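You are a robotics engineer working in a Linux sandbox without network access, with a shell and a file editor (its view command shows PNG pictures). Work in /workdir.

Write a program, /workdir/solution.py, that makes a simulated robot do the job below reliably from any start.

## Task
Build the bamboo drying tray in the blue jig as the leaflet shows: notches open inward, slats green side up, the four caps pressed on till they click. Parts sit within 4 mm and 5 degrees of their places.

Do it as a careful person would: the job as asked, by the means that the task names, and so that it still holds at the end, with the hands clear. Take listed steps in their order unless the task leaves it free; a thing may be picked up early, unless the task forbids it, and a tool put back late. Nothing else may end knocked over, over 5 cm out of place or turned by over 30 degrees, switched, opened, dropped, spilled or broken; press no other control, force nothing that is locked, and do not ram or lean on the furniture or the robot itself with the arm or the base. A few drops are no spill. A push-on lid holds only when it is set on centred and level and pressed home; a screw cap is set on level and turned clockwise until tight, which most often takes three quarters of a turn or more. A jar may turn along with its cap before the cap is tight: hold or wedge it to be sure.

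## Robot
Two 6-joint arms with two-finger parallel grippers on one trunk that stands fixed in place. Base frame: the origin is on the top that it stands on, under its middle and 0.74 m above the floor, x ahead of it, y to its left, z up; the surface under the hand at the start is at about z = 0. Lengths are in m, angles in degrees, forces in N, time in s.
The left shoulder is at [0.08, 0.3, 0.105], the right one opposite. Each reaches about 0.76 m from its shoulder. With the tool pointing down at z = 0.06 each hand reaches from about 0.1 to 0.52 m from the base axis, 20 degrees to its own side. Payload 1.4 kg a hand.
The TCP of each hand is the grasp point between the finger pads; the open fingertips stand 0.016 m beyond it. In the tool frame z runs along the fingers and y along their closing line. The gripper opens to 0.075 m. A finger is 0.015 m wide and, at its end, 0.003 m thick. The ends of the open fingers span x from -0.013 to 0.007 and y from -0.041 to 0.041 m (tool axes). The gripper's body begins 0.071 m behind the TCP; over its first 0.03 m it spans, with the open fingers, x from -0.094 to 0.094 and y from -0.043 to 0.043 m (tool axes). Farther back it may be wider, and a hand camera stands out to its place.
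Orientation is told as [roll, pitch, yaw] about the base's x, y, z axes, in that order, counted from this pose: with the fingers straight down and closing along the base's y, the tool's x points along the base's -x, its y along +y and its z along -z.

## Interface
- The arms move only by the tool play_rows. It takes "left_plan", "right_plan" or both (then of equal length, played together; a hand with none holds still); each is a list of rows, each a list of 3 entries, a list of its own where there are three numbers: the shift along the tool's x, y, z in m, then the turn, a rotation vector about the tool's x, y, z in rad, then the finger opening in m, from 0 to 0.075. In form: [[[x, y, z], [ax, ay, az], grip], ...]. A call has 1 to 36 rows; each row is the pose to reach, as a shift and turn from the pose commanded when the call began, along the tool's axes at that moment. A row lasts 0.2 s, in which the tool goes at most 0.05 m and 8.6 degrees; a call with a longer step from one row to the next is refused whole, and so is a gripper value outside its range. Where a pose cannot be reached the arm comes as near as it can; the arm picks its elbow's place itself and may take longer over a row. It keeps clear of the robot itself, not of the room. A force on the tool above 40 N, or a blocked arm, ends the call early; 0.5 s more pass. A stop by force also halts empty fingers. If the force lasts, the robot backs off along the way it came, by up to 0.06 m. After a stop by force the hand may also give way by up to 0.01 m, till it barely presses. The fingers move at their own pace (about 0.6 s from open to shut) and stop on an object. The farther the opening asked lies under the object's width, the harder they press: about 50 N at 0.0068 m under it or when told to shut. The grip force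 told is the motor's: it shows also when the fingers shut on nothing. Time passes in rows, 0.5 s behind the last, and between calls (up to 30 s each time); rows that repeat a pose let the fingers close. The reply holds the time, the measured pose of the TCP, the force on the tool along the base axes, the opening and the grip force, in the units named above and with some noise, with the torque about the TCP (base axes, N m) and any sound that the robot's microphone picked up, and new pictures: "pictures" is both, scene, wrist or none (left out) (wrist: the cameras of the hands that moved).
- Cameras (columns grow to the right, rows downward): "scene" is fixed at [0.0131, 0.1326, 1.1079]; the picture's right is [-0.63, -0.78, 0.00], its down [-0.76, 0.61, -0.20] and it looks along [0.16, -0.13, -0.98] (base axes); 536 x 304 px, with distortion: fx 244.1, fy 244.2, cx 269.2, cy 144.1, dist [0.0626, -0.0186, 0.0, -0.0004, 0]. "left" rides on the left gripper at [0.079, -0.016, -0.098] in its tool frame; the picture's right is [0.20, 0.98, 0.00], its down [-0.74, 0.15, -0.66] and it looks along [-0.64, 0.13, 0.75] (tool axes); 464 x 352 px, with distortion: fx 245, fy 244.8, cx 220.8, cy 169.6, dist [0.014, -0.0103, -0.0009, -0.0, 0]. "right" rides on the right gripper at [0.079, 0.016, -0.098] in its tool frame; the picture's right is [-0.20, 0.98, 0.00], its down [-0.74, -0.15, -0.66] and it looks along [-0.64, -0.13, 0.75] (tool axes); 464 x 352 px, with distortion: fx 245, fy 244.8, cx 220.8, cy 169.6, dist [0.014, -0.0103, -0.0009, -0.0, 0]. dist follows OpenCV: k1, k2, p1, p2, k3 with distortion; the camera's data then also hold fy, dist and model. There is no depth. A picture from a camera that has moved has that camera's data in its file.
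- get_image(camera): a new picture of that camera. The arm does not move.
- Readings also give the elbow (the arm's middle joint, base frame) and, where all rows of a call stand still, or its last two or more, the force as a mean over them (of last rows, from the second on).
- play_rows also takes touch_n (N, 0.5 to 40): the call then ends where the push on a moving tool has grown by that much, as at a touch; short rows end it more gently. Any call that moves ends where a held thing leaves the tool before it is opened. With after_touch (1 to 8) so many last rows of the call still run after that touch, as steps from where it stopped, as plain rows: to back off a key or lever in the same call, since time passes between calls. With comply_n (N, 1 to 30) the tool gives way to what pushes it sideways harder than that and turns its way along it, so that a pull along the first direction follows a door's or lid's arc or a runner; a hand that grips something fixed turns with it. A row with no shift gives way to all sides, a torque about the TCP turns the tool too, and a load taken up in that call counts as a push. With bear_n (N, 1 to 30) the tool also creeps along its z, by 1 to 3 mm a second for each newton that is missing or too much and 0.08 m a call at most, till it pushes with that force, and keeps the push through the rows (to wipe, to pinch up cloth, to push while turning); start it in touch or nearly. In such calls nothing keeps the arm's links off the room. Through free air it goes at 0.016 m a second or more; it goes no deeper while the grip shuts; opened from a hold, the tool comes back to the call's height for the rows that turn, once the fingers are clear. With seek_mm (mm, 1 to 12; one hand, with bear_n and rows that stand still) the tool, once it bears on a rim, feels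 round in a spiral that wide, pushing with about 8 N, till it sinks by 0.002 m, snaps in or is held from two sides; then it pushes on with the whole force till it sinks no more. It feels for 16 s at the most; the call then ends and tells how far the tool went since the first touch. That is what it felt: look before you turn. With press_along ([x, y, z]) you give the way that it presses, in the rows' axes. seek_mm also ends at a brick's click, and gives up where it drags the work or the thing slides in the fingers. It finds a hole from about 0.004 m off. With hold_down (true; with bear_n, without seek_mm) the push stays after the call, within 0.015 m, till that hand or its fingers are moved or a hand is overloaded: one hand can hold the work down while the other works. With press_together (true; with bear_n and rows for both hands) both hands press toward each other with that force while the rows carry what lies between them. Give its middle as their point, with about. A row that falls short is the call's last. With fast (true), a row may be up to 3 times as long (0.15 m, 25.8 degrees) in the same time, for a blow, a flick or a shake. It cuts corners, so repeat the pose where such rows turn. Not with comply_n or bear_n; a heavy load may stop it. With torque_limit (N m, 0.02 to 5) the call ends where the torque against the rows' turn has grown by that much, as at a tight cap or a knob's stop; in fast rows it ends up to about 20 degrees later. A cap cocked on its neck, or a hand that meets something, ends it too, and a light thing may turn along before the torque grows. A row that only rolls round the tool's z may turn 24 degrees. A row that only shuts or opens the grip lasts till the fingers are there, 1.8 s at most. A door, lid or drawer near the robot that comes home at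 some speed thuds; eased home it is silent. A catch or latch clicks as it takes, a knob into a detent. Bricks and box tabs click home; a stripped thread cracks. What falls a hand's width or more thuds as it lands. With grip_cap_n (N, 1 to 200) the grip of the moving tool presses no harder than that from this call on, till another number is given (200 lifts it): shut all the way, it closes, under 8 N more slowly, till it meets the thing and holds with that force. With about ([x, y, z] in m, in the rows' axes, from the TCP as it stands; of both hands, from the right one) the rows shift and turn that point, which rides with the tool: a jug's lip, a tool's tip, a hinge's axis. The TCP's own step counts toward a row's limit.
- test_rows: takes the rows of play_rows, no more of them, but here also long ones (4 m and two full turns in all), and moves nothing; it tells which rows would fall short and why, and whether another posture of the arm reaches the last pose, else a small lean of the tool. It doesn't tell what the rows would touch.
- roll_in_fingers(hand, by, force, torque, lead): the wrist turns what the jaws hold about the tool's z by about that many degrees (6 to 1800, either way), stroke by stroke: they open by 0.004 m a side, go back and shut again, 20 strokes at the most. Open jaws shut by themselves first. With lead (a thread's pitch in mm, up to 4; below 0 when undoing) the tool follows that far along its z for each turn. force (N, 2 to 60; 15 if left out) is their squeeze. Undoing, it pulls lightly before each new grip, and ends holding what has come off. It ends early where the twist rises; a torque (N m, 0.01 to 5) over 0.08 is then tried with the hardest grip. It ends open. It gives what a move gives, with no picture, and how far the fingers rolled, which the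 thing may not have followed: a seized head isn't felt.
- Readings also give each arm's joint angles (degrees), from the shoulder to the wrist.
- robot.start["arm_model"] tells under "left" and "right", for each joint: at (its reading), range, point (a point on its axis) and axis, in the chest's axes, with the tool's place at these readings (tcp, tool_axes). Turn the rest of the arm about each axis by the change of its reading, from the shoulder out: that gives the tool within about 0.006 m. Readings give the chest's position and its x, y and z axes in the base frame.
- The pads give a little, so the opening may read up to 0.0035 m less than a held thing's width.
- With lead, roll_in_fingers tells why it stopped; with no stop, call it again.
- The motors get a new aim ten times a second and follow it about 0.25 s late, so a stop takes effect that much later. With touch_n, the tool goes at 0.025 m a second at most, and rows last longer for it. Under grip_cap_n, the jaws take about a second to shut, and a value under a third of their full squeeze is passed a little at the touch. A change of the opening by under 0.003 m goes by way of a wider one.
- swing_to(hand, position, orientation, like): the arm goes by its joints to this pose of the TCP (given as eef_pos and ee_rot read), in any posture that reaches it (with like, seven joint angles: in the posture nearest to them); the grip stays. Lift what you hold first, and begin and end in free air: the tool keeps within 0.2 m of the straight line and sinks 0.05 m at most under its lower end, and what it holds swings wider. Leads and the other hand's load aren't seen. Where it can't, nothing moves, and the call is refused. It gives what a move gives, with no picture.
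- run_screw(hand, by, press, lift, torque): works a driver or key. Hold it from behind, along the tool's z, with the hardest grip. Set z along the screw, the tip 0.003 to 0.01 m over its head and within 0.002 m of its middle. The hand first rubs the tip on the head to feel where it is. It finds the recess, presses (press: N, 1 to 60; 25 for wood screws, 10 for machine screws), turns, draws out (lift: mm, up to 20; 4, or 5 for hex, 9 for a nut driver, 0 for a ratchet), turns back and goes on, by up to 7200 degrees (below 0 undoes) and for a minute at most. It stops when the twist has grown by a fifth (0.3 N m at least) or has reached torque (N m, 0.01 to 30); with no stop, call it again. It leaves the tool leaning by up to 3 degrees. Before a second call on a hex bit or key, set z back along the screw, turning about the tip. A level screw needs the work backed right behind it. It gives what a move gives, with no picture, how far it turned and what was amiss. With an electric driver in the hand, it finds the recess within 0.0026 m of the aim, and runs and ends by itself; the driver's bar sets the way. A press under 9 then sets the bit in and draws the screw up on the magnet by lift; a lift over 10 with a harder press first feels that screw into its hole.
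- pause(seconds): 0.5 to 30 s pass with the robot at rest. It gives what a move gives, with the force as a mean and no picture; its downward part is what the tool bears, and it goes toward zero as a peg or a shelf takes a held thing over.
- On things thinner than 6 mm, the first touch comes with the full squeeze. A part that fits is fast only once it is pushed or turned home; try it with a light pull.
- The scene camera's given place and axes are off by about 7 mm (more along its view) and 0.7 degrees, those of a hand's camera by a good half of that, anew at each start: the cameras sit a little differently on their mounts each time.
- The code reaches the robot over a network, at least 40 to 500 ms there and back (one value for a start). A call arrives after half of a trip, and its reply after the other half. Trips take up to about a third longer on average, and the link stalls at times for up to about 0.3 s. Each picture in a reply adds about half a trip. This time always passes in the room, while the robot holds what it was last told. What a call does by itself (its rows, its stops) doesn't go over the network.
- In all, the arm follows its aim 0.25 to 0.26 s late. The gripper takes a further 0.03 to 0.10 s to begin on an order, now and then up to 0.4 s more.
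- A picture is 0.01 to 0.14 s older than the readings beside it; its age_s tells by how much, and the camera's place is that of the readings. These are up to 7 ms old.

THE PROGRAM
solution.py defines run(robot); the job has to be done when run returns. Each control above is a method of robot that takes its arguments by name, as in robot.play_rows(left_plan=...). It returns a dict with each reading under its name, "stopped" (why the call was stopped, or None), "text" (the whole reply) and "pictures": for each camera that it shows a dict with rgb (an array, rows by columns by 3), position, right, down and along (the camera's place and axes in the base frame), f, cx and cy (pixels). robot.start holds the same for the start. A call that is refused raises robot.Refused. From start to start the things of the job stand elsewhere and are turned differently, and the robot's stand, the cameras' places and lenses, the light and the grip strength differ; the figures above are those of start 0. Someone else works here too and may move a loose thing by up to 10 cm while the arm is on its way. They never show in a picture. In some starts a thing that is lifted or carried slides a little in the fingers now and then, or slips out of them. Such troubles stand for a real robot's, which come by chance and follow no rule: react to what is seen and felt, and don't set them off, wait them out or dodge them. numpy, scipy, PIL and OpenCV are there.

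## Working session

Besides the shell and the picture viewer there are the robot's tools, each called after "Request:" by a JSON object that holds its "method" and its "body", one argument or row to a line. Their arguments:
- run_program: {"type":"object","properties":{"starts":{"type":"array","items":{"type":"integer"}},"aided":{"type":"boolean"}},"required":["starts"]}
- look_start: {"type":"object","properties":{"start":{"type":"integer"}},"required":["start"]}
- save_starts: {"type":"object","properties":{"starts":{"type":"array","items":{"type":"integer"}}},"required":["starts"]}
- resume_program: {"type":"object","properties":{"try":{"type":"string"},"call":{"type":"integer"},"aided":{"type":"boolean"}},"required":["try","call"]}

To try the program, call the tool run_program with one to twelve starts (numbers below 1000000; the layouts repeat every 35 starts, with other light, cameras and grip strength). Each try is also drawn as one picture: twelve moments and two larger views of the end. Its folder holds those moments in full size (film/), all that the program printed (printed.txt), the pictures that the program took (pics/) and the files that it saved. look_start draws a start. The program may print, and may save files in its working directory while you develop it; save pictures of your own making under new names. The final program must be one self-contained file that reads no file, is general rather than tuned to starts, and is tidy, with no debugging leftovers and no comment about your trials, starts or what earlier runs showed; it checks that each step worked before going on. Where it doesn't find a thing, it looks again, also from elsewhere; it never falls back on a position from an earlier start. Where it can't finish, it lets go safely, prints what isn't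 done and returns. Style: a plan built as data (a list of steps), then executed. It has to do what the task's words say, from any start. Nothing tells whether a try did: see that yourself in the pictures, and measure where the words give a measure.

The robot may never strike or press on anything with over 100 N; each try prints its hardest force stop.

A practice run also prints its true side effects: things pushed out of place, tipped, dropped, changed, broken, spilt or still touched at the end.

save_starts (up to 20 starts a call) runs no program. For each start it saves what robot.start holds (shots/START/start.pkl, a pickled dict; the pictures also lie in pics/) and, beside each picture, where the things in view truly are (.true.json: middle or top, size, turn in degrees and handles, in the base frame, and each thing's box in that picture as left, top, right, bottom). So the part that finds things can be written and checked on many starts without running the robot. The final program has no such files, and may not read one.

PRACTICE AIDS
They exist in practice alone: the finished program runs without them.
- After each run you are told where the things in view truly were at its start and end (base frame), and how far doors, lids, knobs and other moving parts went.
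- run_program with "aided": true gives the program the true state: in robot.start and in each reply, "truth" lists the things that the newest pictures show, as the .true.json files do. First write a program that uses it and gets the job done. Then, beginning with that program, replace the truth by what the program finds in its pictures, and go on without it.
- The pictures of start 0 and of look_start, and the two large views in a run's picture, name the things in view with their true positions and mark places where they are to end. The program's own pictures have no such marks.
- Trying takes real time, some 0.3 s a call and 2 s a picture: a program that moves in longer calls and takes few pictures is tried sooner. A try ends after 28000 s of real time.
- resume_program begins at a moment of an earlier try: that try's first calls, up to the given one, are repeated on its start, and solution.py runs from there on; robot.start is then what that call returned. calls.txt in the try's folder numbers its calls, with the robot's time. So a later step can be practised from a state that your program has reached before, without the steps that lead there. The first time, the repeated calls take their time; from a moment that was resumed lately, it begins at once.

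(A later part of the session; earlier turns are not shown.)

```bash
cd /workdir; cat src/f_room.py
```

```text
# ---------------------------------------------------------------- room for the hands

def finger_points():
    """Points on a finger's lower end, y from its jaw outward."""
    points = []
    for z in np.array([14.9, 12, 9, 5, 0, -6, -12]) * MM:
        x0, x1, inner, outer = (np.interp(-z, -FINGER[:, 0], FINGER[:, k]) for k in range(1, 5))
        points += [(x, y, z) for x in np.linspace(x0, x1, int((x1 - x0) / (4 * MM)) + 2) for y in (inner, outer)]
    return np.array(points)


def body_points():
    """Points on the rest of the hand: the camera, the fingers' roots, the palm and the wrist."""
    camera = product((0.068, 0.09), (-0.03, -0.015, 0, 0.015, 0.03), (-0.09, -0.11))
    roots = [(x, s * (0.015 + np.interp(-z, -FINGER[:, 0], FINGER[:, 4])), z) for z in (-0.025, -0.04, -0.055)
             for x in np.linspace(np.interp(-z, -FINGER[:, 0], FINGER[:, 1]), 0.006, 6) for s in (-1, 0, 1)]
    palm = product(np.linspace(-0.094, 0.006, 8), np.linspace(-0.043, 0.043, 7), [-0.066])
    wrist = product((-0.08, -0.044, -0.01), (-0.035, 0, 0.035), (-0.13, -0.2))
    return np.array([*camera, *roots, *palm, (0.01, 0, -0.11), (0.025, 0, -0.11), (0.045, 0, -0.11), *wrist])


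FINGER_POINTS, BODY_POINTS = finger_points(), body_points()
BODY_CORNERS = BODY_POINTS[ConvexHull(BODY_POINTS).vertices]
FEET = [(solid, foot * [1, 1, 0]) for foot in SHOULDER.values()
        for solid in (lathe(0, [(0.045, 0), (0.045, 0.16)], HAND), bar(*PLINTH[:2], 0, PLINTH[2], HAND))]
FEET += [(lathe(0, [(0.06, 0), (0.06, 0.7)], HAND), TRUNK[0])]


def jaw_points(opening):
    return np.vstack([(FINGER_POINTS + [0, opening / 2, 0]) * [1, s, 1] for s in (1, -1)])


class Room:
    """The robot's feet and the parts that lie about, but for one or only one: as solids, and as heights."""

    def __init__(self, belief, without=None, only=None, feet=FEET):
        base = belief.arms["right"].base_pose()
        parts = [part for part in ([only] if only else belief.parts) if part is not without and not part.holder]
        placed = [(solid, part.pose) for part in parts for solid in part.form.shape.solids]
        placed += [(solid, base @ pose(foot)) for solid, foot in feet]
        self.solids = [(apply(T, solid.corners), solid.bounds @ inverse(T)) for solid, T in placed]
        self.height = np.zeros(CELLS, np.float32)
        for corners, _ in sorted(self.solids, key=lambda solid: solid[0][:, 2].max()):
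            cover(self.height, corners, float(corners[:, 2].max()))
        self.wide = grown(self.height, 8 * MM)

    def gap(self, poses, points):
        """The least height of these points over what lies under them or close beside."""
        world = apply(poses, points)
        return (world[..., 2] - self.wide[cells_of(world)]).min(-1)

    def clearance(self, poses, points, enough=0.01):
        """The least distance of these points from any solid; below zero inside one."""
        world = apply(poses, points)
        least, low, high = np.full(len(world), enough), world.min(1) - enough, world.max(1) + enough
        for corners, planes in self.solids:
            near = ((corners.max(0) > low) & (corners.min(0) < high)).all(1)
            if near.any():
                least[near] = np.minimum(least[near], (world[near] @ planes[:, :3].T + planes[:, 3]).max(-1).min(-1))
        return least

    def resting(self, form, T):
        """How a part comes to rest if it is let down over this place."""
        T, half = levelled(T, 0), form.length / 2 - 3 * MM
        along, slopes = np.linspace(-half, half, 60), np.linspace(-0.4, 0.4, 161) * (form.kind != "cap")
        heights = self.height[cells_of(apply(T, along[:, None] * [1, 0, 0]))]
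        middles = (heights - slopes[:, None] * along).max(1) + 1e-4 * np.abs(slopes)
        return raised(T, middles.min()) @ pose(axes=turn((0, -np.arctan(slopes[middles.argmin()]), 0)))


def risk(foreign, poses, points=BODY_CORNERS):
    """How deep these points may reach into foreign things, with a margin."""
    world = apply(poses, points)
    height = foreign[cells_of(world)]
    return ((height > 0) * np.maximum(height + 0.02 - world[..., 2], 0)).max(-1)


# ---------------------------------------------------------------- choosing grasps

OPEN = 0.075
NEVER, RELAY_COST, TIGHT = 1000.0, 3.0, 9.0
PAD = np.array([0.0005, 0, 0.009])
SIGHT = np.linspace([0.079, 0, -0.098], PAD, 30)
TIP_HEIGHT = {"batten": 3 * MM, "rail": 2.5 * MM, "slat": 2 * MM, "strip": 2 * MM, "cap": 4 * MM}


def tilted(tilt):
    """Tool axes with the camera looking along +x and the fingers leaning that way."""
    return pose(axes=turn((0, -tilt, 0)) @ TOOL_DOWN)


def pivot(degrees):
    """A turn about the pads, in the tool's frame."""
    return about(PAD, (0, degrees * DEG, 0))


@cache
class Grasps:
    """The ways to hold a part of some form, as poses of the tool in the part's frame."""

    def __init__(self, form):
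        half, rows = form.length / 2, []
        behind, tilts = [half], [-15, 0, 10, 20, 28, 36, 42, 47, 51]
        if form.kind == "cap":
            tilts += [54] + [-25, -35] * form.tipped
        else:
            behind = np.r_[0.011, np.arange(0.02, half + 0.001, 0.0175), half + 0.02, 2 * half - 0.03]
        for tilt, back, way in product(tilts, behind, form.likes if form.round else (np.eye(4), HALF_TURN)):
            axes = tilted(tilt * DEG)
            height = max(TIP_HEIGHT[form.kind] - apply(axes, FINGER_POINTS)[:, 2].min(),
                         3 * MM - apply(axes, BODY_POINTS)[:, 2].min())
            tool = pose((back - half - apply(axes, [PAD])[0, 0], 0, height)) @ axes
            # The camera should see the part's near end while the part is fitted.
            end = inverse(tool) @ [-half, 0, form.height, 1]
            hidden = np.arctan2(0.079 - end[0], end[2] + 0.098) < 9 * DEG
            carry = 0.3 * (abs(back - half) / 0.06) ** 2 + ((tilt - 18) / 45) ** 2 + (back < 0.02 < half)
            fitting = (max(tilt - (15 if form.round else 25), 0) / 10) ** 2 + (max(10 - tilt, 0) / 20) ** 2
            fitting += 2.5 * hidden + 3 * (back < 0.03 < half)
            rows.append((way @ tool, apply(way, [[back - half, 0, 0]])[0], carry, fitting))
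        self.tools, self.points, self.carry, self.fitting = (np.array(column) for column in zip(*rows))


@cache
def pushers(form):
    """Poses of the tool with the shut fingertips just behind a part's end, in the part's frame; and their costs."""
    rows = []
    for tilt, yaw, aside in product((0, 10, 20, 28, 36, 42), range(0, 360, 90), (0, -3 * MM, 3 * MM)):
        axes = flat(0, 0, yaw * DEG) @ tilted(tilt * DEG)
        x, y, z = apply(axes, jaw_points(0)).T
        tip, front = z < z.min() + 3 * MM, x[z < z.min() + form.height].max()
        tool = pose((-form.length / 2 - 6 * MM - front, aside - y[tip].mean(), 2.5 * MM - z.min())) @ axes
        rows.append((tool, ((front - x[tip].max()) / (5 * MM)) ** 2 + ((tilt - 18) / 45) ** 2 + 200 * abs(aside)))
    return [np.array(column) for column in zip(*rows)]


def pinch(gap, ample):
    """A cost that grows as a gap gets less than ample, to 1 where it closes."""
    return np.maximum(1 - gap / ample, 0) ** 2


@dataclass
class Move:
    """What is done with a part at one go: "fit", "lay", "tip" or "hand over" after a grasp;
    "push" or "steady" with the shut fingertips.  The tool's pose, and a push's target, are in the part's frame."""
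    way: str
    cost: float
    part: Part
    side: str
    tool: np.ndarray
    opening: float = 0.0
    target: np.ndarray = None


class Planner:
    """Finds the cheapest way to bring a part to its place, by way of resting places if need be."""

    def __init__(self, belief, foreign, bare, part):
        self.arms, self.foreign, self.bare = list(belief.arms.values()), foreign, bare
        self.part, self.form, self.grasps = part, part.form, Grasps(part.form)
        self.room, self.own = Room(belief, without=part), Room(belief, only=part)

    def reach_costs(self, tools):
        """For each arm and each pose of the tool: how awkward it is to get there."""
        costs = np.full((len(self.arms), *tools.shape[:-2]), 2 * NEVER)
        for cost, arm in zip(costs, self.arms):
            room = arm.joints(tools)[1] / DEG
            able = room > 2
            chosen = tools[able]
            above = arm.joints(raised(chosen, 0.04))[1] / DEG
            gap = self.room.gap(chosen, BODY_CORNERS)
            cost[able] = (2 * pinch(room[able], 12) + 0.3 * np.clip(1 - above / 4, 0, 3)
                          + np.where(gap < MM, NEVER + 3, 3 * pinch(gap, 0.015)) + 100 * risk(self.foreign, chosen))
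        return costs

    def crowding(self, tools):
        """How tight it is round the fingers, with the least opening that suits and takes in nothing else."""
        openings = np.minimum(self.form.width + np.array([2, 4, 6, 9, 13, 20, 30, 42, 60]) * MM, OPEN)
        own, others = (np.array([room.clearance(tools, jaw_points(opening), 6 * MM) for opening in openings])
                       for room in (self.own, self.room))
        gaps = np.minimum(own, np.minimum.accumulate(others))
        gap, body = gaps.max(0), np.minimum(self.own.gap(tools, BODY_POINTS), self.room.gap(tools, BODY_POINTS))
        cost = 6 * (1 - gap / (6 * MM)) ** 4 + 3 * pinch(body, 0.012)
        if self.form.kind == "cap":
            cost += 5 * (self.room.clearance(tools, SIGHT) < 0)
        return cost + NEVER * ((gap < -MM) | (body < 0)), openings[gaps.argmax(0)]

    def tried(self, tools):
        """A cost for poses of the tool like those that came to nothing."""
        return sum(4 * np.exp(-(((tools - failed)[:, :3] * [2, 2, 2, 50]) ** 2).sum((1, 2)))
                   for failed in self.part.failed)

    @cached_property
    def starts(self):
        """For each arm and grasp: its cost, the angle by which the part swings as the jaws shut, and their opening."""
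        grasps, T = self.grasps, self.part.pose
        best = np.full((len(self.arms), len(grasps.tools)), NEVER)
        swings, openings = np.zeros(best.shape), np.zeros(best.shape)
        for swing in np.array([0] if self.form.kind == "cap" else [0, -15, 15, -30, 30, -45, 45]) * DEG:
            swung, halfway = (np.array([T @ about(point, angle * UP) for point in grasps.points])
                              for angle in (swing, swing / 2))
            tools = swung @ grasps.tools
            cost = self.reach_costs(tools) + grasps.carry + (2.5 + abs(swing) / (20 * DEG)) * (swing != 0)
            cost += self.tried(tools)
            able = (cost < best).any(0)
            if not able.any():
                continue
            crowding, opening = np.zeros((2, len(tools)))
            crowding[able], opening[able] = self.crowding(tools[able])
            if swing:
                outline = self.form.underside() + 5 * MM * UP
                for poses in (swung[able], halfway[able]):
                    bumps = (self.room.clearance(poses, outline) < MM) | (risk(self.foreign, poses, outline) > 0)
                    crowding[able] += 4 * bumps
            better = (cost + crowding < best) & able
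            best, swings, openings = (np.where(better, new, old) for new, old in
                                      ((cost + crowding, best), (swing, swings), (opening, openings)))
        return best, swings, openings

    def goal_costs(self, goals):
        """For each arm, each of these poses and each grasp: the cost of fitting the part there."""
        tools = goals[:, None] @ self.grasps.tools
        costs = self.reach_costs(tools) + self.grasps.fitting
        if self.form.round:
            costs += [(arm.joints(tools)[0][..., 5] / (50 * DEG)) ** 2 for arm in self.arms]
        able = (costs < NEVER).any(0)
        if able.any():
            fingers = self.room.clearance(tools[able], jaw_points(self.form.width + 6 * MM))
            costs[:, able] += NEVER * (fingers < MM) + 3 * pinch(self.room.gap(tools[able], BODY_POINTS), 0.012)
        return costs

    def held_costs(self, goals):
        """For each of these poses: the cost of fitting the part there as it is held."""
        k = np.linalg.norm(self.grasps.tools - inverse(self.part.own_pose()), axis=(1, 2)).argmin()
        return self.goal_costs(goals)[self.arms.index(self.part.holder), :, k]

    def resting_places(self):
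        """Poses on the table or on the jig where the part can lie with room round it, and how doubtful each is."""
        chance = np.random.default_rng(len(self.part.failed))
        spots = np.array([flat(*row) for row in chance.uniform([-0.2, -0.4, -np.pi], [0.27, 0.38, np.pi], (12000, 3))])
        cells = cells_of(apply(spots, self.form.underside(0.015, 0.022)))
        level = spots[:, 2, 3] = self.room.height[cells].max(1)
        middle = np.abs(apply(spots, self.form.corners() * [0.5, 1, 0])[..., :2]) < [0.09, 0.11]
        on_jig = (np.abs(level - JIG_TOP) < 0.1 * MM) & middle.all((1, 2))
        unknown = np.where(on_jig, 0, 1 - self.bare[cells].mean(1))
        doubt = 3 * (unknown > 0) + 30 * unknown + NEVER * (~on_jig & (level > 0) | (self.foreign[cells].max(1) > 0))
        best = np.argsort(doubt, kind="stable")[:900]
        return spots[best], doubt[best]

    def move(self, way, onward, targets=None):
        """The cheapest grasp, given what each arm and grasp costs from there on and where it brings the part."""
        costs, swings, openings = self.starts
        arm, k = at = np.unravel_index((costs + onward).argmin(), costs.shape)
        tool = about(self.grasps.points[k], swings[at] * UP) @ self.grasps.tools[k]
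        return Move(np.broadcast_to(way, costs.shape)[at], (costs + onward)[at], self.part, self.arms[arm].side, tool,
                    openings[at], None if targets is None else targets[at])

    def barred(self, side):
        """A cost for each arm that rules out all but this one, if one is named."""
        return np.array([[NEVER * (side not in (None, arm.side))] for arm in self.arms])

    def move_to(self, goals, side=None):
        """The first move on the way to any of these poses, where the hand on this side is to fit the part."""
        if not self.form.tipped:
            way, costs = "fit", self.goal_costs(goals) + self.barred(side)[:, None]
        elif self.form.kind == "cap":
            way, (goals, costs) = "tip", self.tipping()
        else:
            return self.hand_over()
        onward, targets, ways = costs.min(1), goals[costs.argmin(1)], np.full(costs[:, 0].shape, way)
        if (self.starts[0] + onward).min() > RELAY_COST + 1.5 and self.starts[0].min() < NEVER:
            spots, doubt = self.resting_places()
            rest = self.reach_costs(spots[:, None] @ self.grasps.tools)
            for _ in range(2):
                from_spot = (rest + (onward + self.grasps.carry)[:, None]).min((0, 2)) + doubt + RELAY_COST
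                by_spot = rest + from_spot[:, None]
                better = by_spot.min(1) < onward
                onward = np.minimum(onward, by_spot.min(1))
                ways[better], targets[better] = "lay", spots[by_spot.argmin(1)[better]]
        return self.move(ways, onward, targets)

    def aside(self, goals):
        """Where to lay down the part that is held, to take it again; and the pivot that the hand needs for that."""
        spots, doubt = self.resting_places()
        onward = np.zeros((2, 1)) if self.form.tipped else self.goal_costs(goals).min(1)
        rest = self.reach_costs(spots[:, None] @ self.grasps.tools) + self.grasps.carry
        doubt += np.minimum((rest + onward[:, None]).min((0, 2)), rest.min((0, 2)) + 2 * RELAY_COST)
        doubt += 3 * np.linalg.norm(spots[:, :3, 3] - self.part.pose[:3, 3], axis=1)
        leans = np.array([0, -8, 8, -16, 16, -28, 28])
        tools = spots[:, None] @ inverse(self.part.own_pose()) @ np.array([pivot(lean) for lean in leans])
        costs = self.reach_costs(tools)[self.arms.index(self.part.holder)] + doubt[:, None] + np.abs(leans) / 2
        spot, lean = np.unravel_index(costs.argmin(), costs.shape)
        return spots[spot], leans[lean]

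    def tipping(self):
        """Poses in which a cap is pitched so far that it falls on its next face, and the costs of setting it there."""
        spots, doubt = self.resting_places()
        pitched = pose(axes=turn((0, -62 * DEG, 0)))
        targets = spots @ raised(pitched, MM - apply(pitched, self.form.corners())[:, 2].min())
        doubt += 5 * np.linalg.norm(spots[:, :2, 3], axis=1)
        return targets, self.reach_costs(targets[:, None] @ self.grasps.tools) + doubt[:, None]

    def meeting(self, giver, held):
        """How the other hand takes the part over so that it holds it upright: the cost, the giver's pose, the grasp."""
        upright, held = UPRIGHT[self.form.kind], held @ self.form.upright
        grasps, first = Grasps(upright), self.arms.index(giver)
        theirs = np.vstack([jaw_points(upright.width), jaw_points(upright.width + 0.03), BODY_POINTS])
        mine = cKDTree(np.vstack([jaw_points(self.form.width), jaw_points(self.form.width + 0.02), BODY_POINTS]))
        apart = mine.query(apply(held @ grasps.tools, theirs))[0].min(1)
        low, high = [0.24, -0.05, 0.16, -180, -15, -180], [0.4, 0.05, 0.22, 180, 15, 180]
        positions, angles = np.hsplit(np.random.default_rng(0).uniform(low, high, (5000, 6)), 2)
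        places = np.tile(np.eye(4), (len(positions), 1, 1))
        places[:, :3, 3], places[:, :3, :3] = positions, Rotation.from_euler("xyz", angles, degrees=True).as_matrix()

        def cost(number, tools):
            """Each hand should point toward the other's side."""
            inward = -np.sign(SHOULDER[self.arms[number].side][1]) * tools[..., 1, 2]
            return self.reach_costs(giver.base_pose() @ tools)[number] + 20 * np.maximum(0.6 - inward, 0)

        giving = cost(first, places @ inverse(held))
        best = np.argsort(giving)[:300]
        costs = (giving[best, None] + cost(1 - first, places[best, None] @ grasps.tools) + grasps.carry
                 + 8 * pinch(apart, 0.03) + NEVER * (apart < 0.01))
        place, k = np.unravel_index(costs.argmin(), costs.shape)
        return costs.min(), giver.base_pose() @ places[best[place]] @ inverse(held), grasps.tools[k]

    def hand_over(self):
        """The move that takes a tipped part so that the other hand can take it over."""
        costs = self.starts[0]
        onward = np.full(costs.shape, NEVER)
        for arm, k in zip(*np.unravel_index(np.argsort(costs, axis=None)[:24], costs.shape)):
            if costs[arm, k] < (costs + onward).min() - 1:
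                onward[arm, k] = self.meeting(self.arms[arm], inverse(self.grasps.tools[k]))[0]
        return self.move("hand over", onward)

    def touch(self, way, tools, costs):
        """The cheapest move that brings the shut fingertips to the part, with one of these poses of the tool."""
        world = self.part.pose @ tools
        body = np.minimum(self.own.gap(world, BODY_POINTS), self.room.gap(world, BODY_POINTS))
        costs = costs + self.reach_costs(world) + 3 * pinch(body, 0.012)
        costs += NEVER * (self.room.clearance(world, jaw_points(0)) < 0)
        arm, k = at = np.unravel_index(costs.argmin(), costs.shape)
        return Move(way, costs[at], self.part, self.arms[arm].side, tools[k])

    def steady(self, side, other):
        """The move with which the hand on this side holds a strip down, well away from the other hand's pose."""
        tips, shifts = Grasps(UPRIGHT["cap"]), np.array([-0.09, -0.06, -0.03, 0.03, 0.06, 0.09])
        tools = np.vstack([pose((x, 0, self.form.height - TIP_HEIGHT["cap"])) @ tips.tools for x in shifts])
        world = self.part.pose @ tools
        apart = cKDTree(apply(other, BODY_POINTS)).query(apply(world, BODY_CORNERS))[0].min(1)
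        outward = np.sign(SHOULDER[side][1]) * (world[:, 1, 3] - other[1, 3])
        costs = np.tile(tips.carry, len(shifts)) + 10 * pinch(apart, 0.12) + 8 * (0.3 - outward)
        return self.touch("steady", tools, costs + NEVER * ((apart < 0.04) | (outward < 0.1)) + self.barred(side))

    def pushes(self):
        """Moves that shove the part along, each way and by several lengths."""
        (behind, costs), outline = pushers(self.form), self.form.underside() + 5 * MM * UP
        ways = self.form.likes[::3] if self.form.round else (np.eye(4), HALF_TURN)
        for way, length in product(ways, (0.03, 0.06, 0.09, 0.12)):
            shifts = np.array([pose(share * length * way[:3, 0]) for share in np.linspace(0, 1, 6)])
            path, tools = self.part.pose @ shifts, way @ behind
            world = path[:, None] @ tools
            fingers, sight = (np.array([self.room.clearance(poses, points) for poses in world])
                              for points in (jaw_points(0), SIGHT))
            rubbing = np.maximum(-self.room.clearance(path, outline), 0) / (2 * MM)
            hazard = (rubbing ** 2 + 300 * risk(self.foreign, path, outline)).max()
            hazard += 3 - 3 * self.bare[cells_of(apply(path[-1], outline))].mean()
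            on_the_way = (self.reach_costs(world) + 4 * pinch(fingers, 6 * MM) + 12 * (sight < MM)).max(1)
            on_the_way += self.tried(world[0])
            yield replace(self.touch("push", tools, costs + on_the_way + hazard + 10 * length), target=shifts[-1])
```

```bash
cd /workdir; cat src/i_job.py
```

```text
# ---------------------------------------------------------------- the job

@dataclass(frozen=True)
class Step:
    action: str
    kind: str
    x: float = 0.0
    y: float = 0.0

    def __str__(self):
        place = f" at x = {self.x:+.3f}, y = {self.y:+.3f} of the jig" if self.action == "fit" else "s"
        return f"{self.action} the {self.kind}{place}"


def make_plan():
    """The leaflet's steps in their order; each layer is checked before the next goes on."""
    sides = (1, -1)
    return [Step("find", "part"),
            *(Step("fit", "batten", 0, s * PIN_Y) for s in sides), Step("check", "batten"),
            *(Step("fit", "rail", s * PIN_X, 0) for s in sides), Step("check", "rail"),
            *(Step("fit", "slat", 0, k * PITCH) for k in range(-4, 5)), Step("check", "slat"),
            *(Step("fit", "strip", s * PIN_X, 0) for s in sides), Step("check", "strip"),
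            *(Step("fit", "cap", s * PIN_X, -t * PIN_Y) for t in sides for s in sides)]


TRIES = 36
# For each kind: the height of its underside in place, and how far above that it meets what guides it.
LEVEL = {"batten": 0.012, "rail": 0.026, "slat": 0.0362, "strip": 0.046, "cap": 0.0552}
ENTRY = {"batten": 0.0062, "rail": 0.041, "slat": 0.0081, "strip": 0.021, "cap": 0.0118}
# The stages of a part's way in, each a list of poses in mm: the shift toward its far end, and the heights of its far
# and near ends.  It is lined up at the first.  A slat's far end goes in first and is pushed against the rail's wall.
WAY_IN = {"batten": [[(0, 9, 9)], [(0, -2.5, -2.5)]],
          "rail": [[(0, 44, 47)], [(0, 36, 39), (0, 32, 32)], [(0, 16, 16)], [(0, -2.5, -2.5)]],
          "slat": [[(-3, 11, 20)], [(-3, 3, 12), (3, 3, 12), (3, -1, -1), (0, -2, -2), (0, -0.3, -0.3)]],
          "strip": [[(0, 24, 27)], [(0, 16, 19), (0, 12, 12)], [(0, -2.5, -2.5)]],
          "cap": [[(0, 15, 15)], [(0, 3, 3)], [(0, -2.5, -2.5), (0, 3, 3)]]}
# How far (mm) the near end, which the camera may not see, is swung aside at each attempt to find its pin.
SWINGS = dict.fromkeys(("rail", "strip"), (0, 0, 2, -2, 3.5, -3.5))
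IN_HAND = spread(np.array([1.0, 0.3, 0.7]) * MM, np.array([0.4, 0.7, 0.4]) * DEG)
CREEP = spread(np.array([0.3, 0.05, 0.2]) * MM, np.array([0.05, 0.2, 0.05]) * DEG)
SLIDE = spread(np.array([5, 0.3, 3]) * MM, np.array([0.4, 4, 0.4]) * DEG)


def sloped(T, form, shift, ahead, behind):
    """The pose shifted along its x, with its two ends raised by these heights."""
    return T @ pose((shift, 0, (ahead + behind) / 2), turn((0, (behind - ahead) / form.length, 0)))


def clamped(T, form):
    """A part's pose in the tool's frame once the jaws have squared and centred it."""
    across = T[1, :3] * [form.round, 1, 0]
    across = T[:3, :3] @ across / np.linalg.norm(across)
    T = about(PAD, np.cross(across, [0, 1, 0]) / np.sinc(np.arccos(min(across[1], 1)) / np.pi)) @ T
    return pose((0, -T[1, 3], 0)) @ T


class Job:
    def __init__(self, robot):
        self.robot, self.eyes = robot, Eyes(robot)
        self.belief, self.hands = self.eyes.belief, self.eyes.hands
        self.plan, self.step, self.in_work, self.begun, self.jig_shots = [], None, None, [], []

    # ---- places

    def placed(self, kind):
        return [part for part in self.belief.parts if part.kind == kind and part.slot]

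    def goals(self, step=None):
        """The poses that will do for a step's part, from where the parts under it truly lie."""
        step = step or self.step
        if step.kind == "batten":
            a, b = np.array([[-PIN_X, step.y], [PIN_X, step.y]])
        elif step.kind == "slat":
            a, b = (apply(rail.pose, [[np.sign(rail.slot.x) * step.y, 0, 0]])[0, :2] for rail in self.placed("rail"))
        else:
            pins = np.vstack([apply(batten.pose, [[-PIN_X, 0, 0], [PIN_X, 0, 0]])[:, :2]
                              for batten in self.placed("batten")])
            ys = (step.y, step.y) if step.kind == "cap" else (-np.sign(step.x) * PIN_Y, np.sign(step.x) * PIN_Y)
            a, b = (pins[np.linalg.norm(pins - [step.x, y], axis=1).argmin()] for y in ys)
        return flat(*(a + b) / 2, np.arctan2(*(b - a)[::-1]), LEVEL[step.kind]) @ UPRIGHT[step.kind].likes

    def nearest_goal(self, T, step=None):
        goals = self.goals(step)
        return goals[np.argmax(goals[:, :2, 0] @ T[:2, 0])]

    def seated(self, form, T, step=None):
        """Whether a part in this pose is in the step's place."""
        miss = np.abs(apply(T, form.ends) - apply(self.nearest_goal(T, step), form.ends))
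        return not form.tipped and (miss < np.array([3.5 if form.kind == "batten" else 2.5, 2.5, 3]) * MM).all()

    def planner(self, part):
        return Planner(self.belief, self.eyes.foreign, self.eyes.bare, part)

    def loose_strip(self, step=None):
        """The strip under the step's cap, if no cap holds it yet: pressed at one end, it would seesaw."""
        step = step or self.step
        if step.kind == "cap" and all(cap.slot.x != step.x for cap in self.placed("cap")):
            return next(strip for strip in self.placed("strip") if strip.slot.x == step.x)
        return None

    def choose(self, loose):
        """The cheapest move that brings one of these parts to the step's place, or nearer to it."""
        goals, side = self.goals(), "right" if self.loose_strip() else None
        loose = [part for part in loose if self.step not in part.misfits] or loose
        first = [part for part in loose if part is self.in_work or part.pose[2, 3] > 5 * MM]
        planners = sorted(map(self.planner, first or loose),
                          key=lambda planner: (planner.starts[0] + planner.barred(side) / 200).min())[:2]
        moves = [planner.move_to(goals, side) for planner in planners]
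        if planners[0].starts[0].min() > TIGHT:
            moves += [self.followed_up(push, goals, side) for push in planners[0].pushes() if push.cost < 2 * TIGHT]
        return min(moves, key=lambda move: move.cost)

    def followed_up(self, push, goals, side):
        """The push, with the cost of what follows it counted in."""
        with self.belief.supposing():
            push.part.anchor = push.part.pose @ push.target
            return replace(push, cost=push.cost + self.planner(push.part).move_to(goals, side).cost)

    def lost(self, part, reason, step=None):
        """Gives up what was known of a part's place and notes where to look for it.  Returns the trouble to raise."""
        form, upright, goal = part.form, UPRIGHT[part.kind], self.goals(step)[0]
        self.eyes.hints.append((form, Room(self.belief, without=part).resting(form, part.pose)))
        if np.linalg.norm((part.pose - goal)[:2, 3]) < 0.03:
            heights = np.linspace(0, ENTRY[part.kind], 2 + int(ENTRY[part.kind] / 0.02))
            self.eyes.hints += [(upright, sloped(goal, upright, 0, a, b)) for a, b in product(heights, heights)
                                if a == b or not upright.round]
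        part.forget()
        return Trouble(f"the {part.kind} {reason}")

    # ---- handling

    def other(self, hand):
        return next(each for each in self.hands.values() if each is not hand)

    def approach(self, move):
        """Brings the hand close over the part, and makes sure on the way that the part is still there."""
        hand, part, planned = self.eyes.use(move.side), move.part, move.part.pose
        part.failed.append(planned @ move.tool)
        for close in (False, True):
            hand.grip = move.opening if close else max(move.opening, 0.05)
            if close:
                hand.settle(raised(part.pose @ move.tool, part.form.height + 2 * MM), picture=True)
            else:
                hand.travel(raised(planned @ move.tool, 0.04), picture=True)
            if not self.eyes.spot(hand, part, MM if close else 1.5 * MM):
                self.eyes.ghosts.append((part.form, planned))
                raise self.lost(part, "is not where it was")
            if close:
                self.eyes.tell_ends(hand, part)
            if np.abs(part.miss(planned)).max() > min(4 + self.begun.count(self.step), 10) * MM:
                part.failed.pop()
                raise Trouble(f"the {part.kind} lies otherwise than it did")
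        cover(self.eyes.bare, apply(part.pose, part.form.corners(0.014)), 1)
        return hand

    def push(self, hand, move):
        """Shoves the part along; it is then looked for anew."""
        part, target = move.part, move.part.pose @ move.target
        start, end = part.pose @ move.tool, target @ move.tool
        hand.settle(start, pace=0.002, shake=0.55)
        log("  push start", np.round(step_to(start, hand.tool) * np.repeat([1 / MM, 1 / DEG], 3), 1))
        hand.settle(end, pace=0.002, shake=0)
        log("  push end", np.round(step_to(end, hand.tool) * np.repeat([1 / MM, 1 / DEG], 3), 1))
        hand.glide(raised(nudged(end, 0.2 * step_to(end, start)), 0.03), pace=0.004)
        self.eyes.hints.append((part.form, target))
        self.lost(part, "has been pushed")

    def grasp(self, hand, form):
        """Shuts the jaws; tells whether they have something of this form's width."""
        hand.set_grip(0)
        log("  width", hand.arm.opening)
        return form.width - 3.7 * MM < hand.arm.opening < form.width + 2 * MM

    def take(self, hand, move):
        part = self.in_work = move.part
        tool, hand.clicked = part.pose @ move.tool, False
        hand.settle(tool, pace=0.002, shake=0.55)
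        log("  at grasp", np.round(step_to(tool, hand.tool) * np.repeat([1 / MM, 1 / DEG], 3), 1))
        if hand.tool[2, 3] - tool[2, 3] > 2 * MM:
            hand.settle(raised(tool, tool[2, 3] - hand.tool[2, 3]), shake=0.55)
            log("  at grasp again", np.round(step_to(tool, hand.tool) * np.repeat([1 / MM, 1 / DEG], 3), 1))
        if hand.tool[2, 3] - tool[2, 3] > 4.5 * MM or not self.grasp(hand, part.form):
            self.release(hand)
            raise self.lost(part, "did not come between the fingers")
        part.put(clamped(inverse(hand.tool) @ part.pose, part.form), IN_HAND, hand.arm)
        part.firm, part.as_taken = True, self.eyes.picture(hand) if part.kind == "cap" else None
        hand.glide(raised(hand.tool, 0.025), picture=True, pace=0.004)
        self.watch(hand, insist=True)
        part.failed.pop()

    def feel(self, hand):
        if hand.arm.opening < hand.load.form.width - 5 * MM:
            raise self.lost(hand.load, "has slipped out of the fingers")

    def watch(self, hand, insist=False):
        """Measures how the part sits in the hand.  Once it has slid it must be taken anew before it is fitted."""
        self.feel(hand)
        part, before = hand.load, hand.load.own_pose()
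        slid = [(pose((0, 0, 3 * MM)) @ pivot(angle) @ before, SLIDE, 0.1) for angle in (0, -8, 8, -16, 16, -25, 25)]
        if not part.as_taken:
            part.firm &= self.eyes.look(hand, part, [(before, CREEP, 0)] + slid)
        elif self.eyes.has_shifted(hand, part):
            self.eyes.look(hand, part, slid[:3])
            part.firm, part.as_taken = False, self.eyes.picture(hand)
        else:
            self.eyes.look(hand, part, [(before, CREEP, 0)], enough=0)
        change = part.own_pose() @ inverse(before)
        log("   in hand", np.round(step_to(pose(PAD), change @ pose(PAD)) * np.repeat([1 / MM, 1 / DEG], 3), 1))
        part.firm &= np.linalg.norm(apply(change, [PAD]) - PAD) < 3 * MM and change[2, 2] > np.cos(6 * DEG)
        if insist and not part.firm:
            raise Trouble(f"the {part.kind} does not sit in the fingers as it was taken")

    def lower(self, hand, *poses):
        """Shakes the load down through these poses."""
        hand.settle(*(T @ inverse(hand.load.own_pose()) for T in poses), picture=True, pace=0.0015, shake=0.55)
        self.watch(hand)

    def release(self, hand):
        part = hand.load
        if part:
            part.put(part.pose, part.form.lying(MM))
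        hand.set_grip(max(hand.grip, hand.arm.opening + 8 * MM))
        hand.settle(raised(hand.tool, 0.025), picture=bool(part), pace=0.004, shake=0)
        for other in self.belief.parts[1:]:
            other.loosen(other.form.lying((0.5 if other.slot else 0.2) * MM))

    def lay_down(self, hand, T, lean=0):
        """Lets the load go in this pose, unless something holds it up."""
        part = hand.load
        leaning = inverse(part.own_pose()) @ pivot(lean) @ part.own_pose()
        hand.travel(raised(T, 0.015) @ leaning @ inverse(part.own_pose()), picture=True)
        self.watch(hand)
        self.lower(hand, raised(T, -2.5 * MM) @ leaning)
        log("  laid", np.round(part.miss(T) / MM, 1).tolist())
        if part.miss(T)[:, 2].max() > (7 + 4 * part.held_up) * MM:
            part.held_up += 1
            cover(self.eyes.bare, apply(T, part.form.corners(0.01)), 0)
            raise Trouble(f"something is in the way of the {part.kind}")
        part.held_up = 0
        self.release(hand)
        part.put(Room(self.belief, without=part).resting(part.form, part.pose), part.form.lying(MM))
        if T[2, 2] < 0.9 or not self.eyes.spot(hand, part, MM):
            raise self.lost(part, "has to be looked for where it was laid down")

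    def put_aside(self, hand):
        self.eyes.use(hand.side).set_grip(0)
        self.feel(hand)
        self.lay_down(hand, *self.planner(hand.load).aside(self.goals()))

    def hand_over(self, giver):
        """Passes a tipped part to the other hand, which then holds it upright."""
        part, upright = giver.load, UPRIGHT[giver.load.kind]
        taker = spare = self.other(giver)
        cost, meeting, tool = self.planner(part).meeting(giver.arm, part.own_pose())
        log("  meeting", cost, meeting.round(2).tolist(), tool.round(2).tolist())
        if cost >= NEVER:
            raise Trouble(f"the hands cannot meet at the {part.kind}")
        giver.travel(meeting, picture=True)
        self.watch(giver, insist=True)
        taker.grip = upright.width + 0.03
        taker.travel(part.pose @ part.form.upright @ tool @ pose((0, 0, -0.07)), picture=True)
        try:
            for back in (0.04, 0.02, 0):
                self.eyes.look(taker, part, [(part.own_pose(), IN_HAND, 0)])
                taker.settle(part.pose @ part.form.upright @ tool @ pose((0, 0, -back)), picture=back > 0)
            if not self.grasp(taker, upright):
                raise Trouble(f"the other hand did not get the {part.kind}")
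            held = clamped(inverse(taker.tool) @ part.pose @ part.form.upright, upright)
            part.put(held, 6 * IN_HAND, taker.arm, upright)
            spare = giver
        finally:
            spare.withdraw()

    def line_up(self, hand, aim):
        """Brings the load to the pose that aim gives, as that is measured on the way."""
        part = hand.load
        for count in range(5):
            hand.settle(aim() @ inverse(part.own_pose()), picture=count == 0)
            if count == 0:
                self.watch(hand, insist=True)
            log("  miss", np.round(part.miss(aim()) / MM, 1).tolist())
            if np.abs(part.miss(aim())[:, :2]).max() < ((1.2 if part.kind == "slat" else 0.6) + 0.15 * count) * MM:
                break

    def insert(self, hand, near):
        """Lines the load up with its place and lets it down, again and again if need be.  True once it is in."""
        part, (hover, *stages) = hand.load, WAY_IN[hand.load.kind]
        far_is_ahead = part.own_pose()[0, 0] < 0

        def at(row):
            shift, far, close = np.array(row) * [1 + attempt / 3, 1, 1] * MM
            far_end = part.form.ends[int(far_is_ahead)]
            goal = self.nearest_goal(near) @ about(far_end, swing * MM / part.form.length * UP)
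            return sloped(goal, part.form, *((shift, far, close) if far_is_ahead else (-shift, close, far)))

        def passes(stage):
            self.lower(hand, *map(at, stage))
            log("  down", stage[-1][1], np.round(part.miss(self.nearest_goal(near)) / MM, 1).tolist())
            return hand.clicked or part.miss(at(stage[-1]))[:, 2].max() < 5.8 * MM

        attempt = swing = 0
        hand.travel(raised(at(hover[0]), 0.012) @ inverse(part.own_pose()), picture=True)
        self.watch(hand, insist=True)
        self.steady_strip(hand)
        for attempt, swing in enumerate(SWINGS.get(part.kind, [0] * 4)):
            self.line_up(hand, lambda: at(hover[0]))
            if all(map(passes, stages)):
                return True
        return False

    def steady_strip(self, hand):
        """While this hand is over its pin, sets the other's fingertips on the strip if that is still loose."""
        strip = self.loose_strip()
        move = strip and self.planner(strip).steady(self.other(hand).side, hand.tool)
        log("  steady", move and (round(move.cost, 1), (strip.pose @ move.tool)[:3, 3].round(3), round(np.degrees(np.arccos(-move.tool[2, 2])))))
        if move and move.cost < NEVER:
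            helper = self.hands[move.side]
            helper.grip = 0.0
            helper.travel(raised(strip.pose @ move.tool, 0.025), picture=True)
            self.eyes.look(helper, strip, [(strip.pose, strip.form.lying(0), 0)])
            helper.settle(raised(strip.pose @ move.tool, -3 * MM), pace=0.003, shake=0.55)

    def press(self, hand):
        """Presses a cap that is on its pin harder, unless its strip may seesaw.  If it does not click, lifts it off."""
        part, goal = hand.load, self.nearest_goal(hand.load.pose)
        suits = any(step.y == self.step.y for step in part.misfits)
        safe = suits or not (self.loose_strip() and self.other(hand).parked)
        log("  gentle", hand.clicked, "safe", bool(safe))
        for force in (8, 14):
            if safe and not hand.clicked:
                hand.play([hand.aim] * 14, bear_n=force, press_along=(-hand.tool[2, :3]).tolist())
                log("  bear", force, np.round(part.miss(goal)[0] / MM, 1), "lean", np.round(part.pose[:2, 2] / DEG, 1), np.round(hand.tool[:3, 3] / MM, 1), hand.clicked)
                if not hand.clicked:
                    self.lower(hand, raised(goal, 3 * MM))
        if not hand.clicked:
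            self.lower(hand, raised(goal, 16 * MM))
        return hand.clicked

    def next_pin(self, hand):
        """Turns to a free pin that the held cap has not been tried on, and gives the pose there.

        A cap clicks on just one of each batten's two pins, so the same batten comes first.
        """
        part, taken = hand.load, [cap.slot for cap in self.placed("cap")]
        self.eyes.use(hand.side)
        if not part.firm:
            raise Trouble("the cap has shifted in the fingers")
        part.misfits.append(self.step)
        free = [step for step in self.plan if step.kind == "cap" and step not in part.misfits + taken]
        for step in sorted(free, key=lambda step: (step.y != self.step.y, bool(self.loose_strip(step)))):
            goals = self.goals(step)
            costs = self.planner(part).held_costs(goals)
            log("  next pin", step, costs.min())
            if costs.min() < 2 * RELAY_COST:
                self.step = step
                return goals[costs.argmin()]
        raise Trouble("the cap did not click")

    def leave_cap(self, hand):
        """Lets go of a cap that has clicked."""
        part = hand.load
        part.slot = self.step
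        self.release(hand)
        part.put(self.goals()[0], part.form.lying(MM))
        self.eyes.use(hand.side)

    def leave_part(self, hand):
        """Lets go of a part in its place.  At that height it must then fit pictures from above and from its side."""
        part = hand.load

        def fits():
            T = self.nearest_goal(part.pose)
            T = levelled(part.pose, T[2, 3]) if np.abs(part.miss(T)[:, :2]).max() < 2.5 * MM else T
            part.put(T, part.form.lying(1.5 * MM))
            seen = self.eyes.look(hand, part, [(T, part.form.lying(0), 0)], enough=0.55)
            log("  result", seen, np.round(part.miss(self.nearest_goal(T)) / MM, 1).tolist())
            return seen and self.seated(part.form, part.pose)

        self.release(hand)
        if not (fits() and any(self.eyes.shoot(*view) and fits() for view in self.eyes.side_views(hand, part))):
            raise self.lost(part, "is not seen in its place")

    def install(self, hand, target):
        """Fits the load and lets go of it; a cap goes from pin to pin till it clicks."""
        part = hand.load
        while self.insert(hand, target):
            if part.kind != "cap":
                return self.leave_part(hand)
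            if self.press(hand):
                return self.leave_cap(hand)
            target = self.next_pin(hand)
        self.put_aside(hand)
        raise self.lost(part, "does not go in")

    def make(self, move):
        hand = self.approach(move)
        if move.way == "push":
            self.push(hand, move)
            return
        self.take(hand, move)
        if move.way == "fit":
            self.install(hand, move.target)
        elif move.way == "hand over":
            self.hand_over(hand)
        else:
            self.lay_down(hand, move.target)

    # ---- the steps: each tells whether it is done, and else gets nearer to that

    def find(self, step):
        eyes = self.eyes
        eyes.calibrate()
        self.begun.append(step)
        if not self.jig_shots:
            self.jig_shots = eyes.find_jig(eyes.scene_chart if self.begun.count(step) % 2 else eyes.hand_chart)
        chart = eyes.survey(shots=self.jig_shots, untouched=True)
        seen = chart.sharp > 0.2
        eyes.foreign[seen] = np.minimum(chart.foreign(), grown(eyes.foreign, 0.03))[seen]
        if any(self.belief.missing(kind) for kind in COUNT):
            eyes.survey(untouched=True)
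        return True

    def fit(self, step):
        self.step = step
        self.begun.append(step)
        loose = [part for part in self.belief.parts if part.kind == step.kind and not part.slot]
        for part in loose:
            if step.kind != "cap" and self.seated(part.form, part.pose):
                part.put(levelled(part.pose, LEVEL[step.kind]), part.form.lying(0.7 * MM))
                part.slot = step
        if any(part.slot == step for part in self.belief.parts):
            return True
        if not loose:
            self.eyes.survey()
            return False
        move = self.choose(loose)
        log(f"{step}: {move.way} {move.side} cost {move.cost:.1f} form {FORMS[step.kind].index(move.part.form)} tilt {np.degrees(np.arccos(-move.tool[2, 2])):.0f} at {move.tool[0, 3]:.3f} opening {move.opening:.3f} from {move.part.pose[:3, 3].round(3)}")
        if move.cost >= NEVER:
            raise self.lost(move.part, "cannot be taken where it is seen")
        self.make(move)
        return False

    def check(self, step):
        if step not in self.begun:
            parts = self.placed(step.kind)
            shots = self.eyes.tour(np.vstack([apply(part.pose, part.form.ends) for part in parts]), 3, 0.7)
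            for part in parts:
                rating, T = self.eyes.trial(part, part.form, part.pose, shots)
                log("  check", round(rating, 2), np.round((apply(T, part.form.ends) - apply(self.nearest_goal(T, part.slot), part.form.ends)) / MM, 1).tolist())
                if rating < SEEN or not self.seated(part.form, T, part.slot):
                    self.lost(part, "is no longer in its place", part.slot)
            self.begun.append(step)
            return False
        return all(self.fit(slot) for slot in self.plan if (slot.action, slot.kind) == ("fit", step.kind))

    def free_hands(self):
        for hand in self.hands.values():
            if hand.load and hand.load.kind == "cap" and hand.clicked:
                self.leave_cap(hand)
            elif hand.load:
                self.put_aside(hand)
            elif hand.grip == 0 and hand.arm.opening > 4 * MM:
                self.release(hand)

    def carry_out(self, step):
        """Works at a step till it is seen to be done, clearing up after each mishap."""
        for _ in range(TRIES):
            try:
                self.free_hands()
                self.eyes.search()
                if getattr(self, step.action)(step):
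                    return True
            except (Trouble, self.robot.Refused) as trouble:
                print(f"While trying to {step}: {trouble}")
        return False

    def leave(self):
        """Lays down whatever is held and takes the hands clear."""
        for _ in range(6):
            with suppress(Trouble, self.robot.Refused):
                self.free_hands()
                for hand in self.hands.values():
                    hand.park()
                return

    def run(self, plan):
        self.plan = plan
        undone = list(dropwhile(self.carry_out, plan))
        self.leave()
        for step in undone:
            print("Not done:", step)


def log(*words, quiet=False):
    quiet or print(*words)


def run(robot):
    Job(robot).run(make_plan())
```

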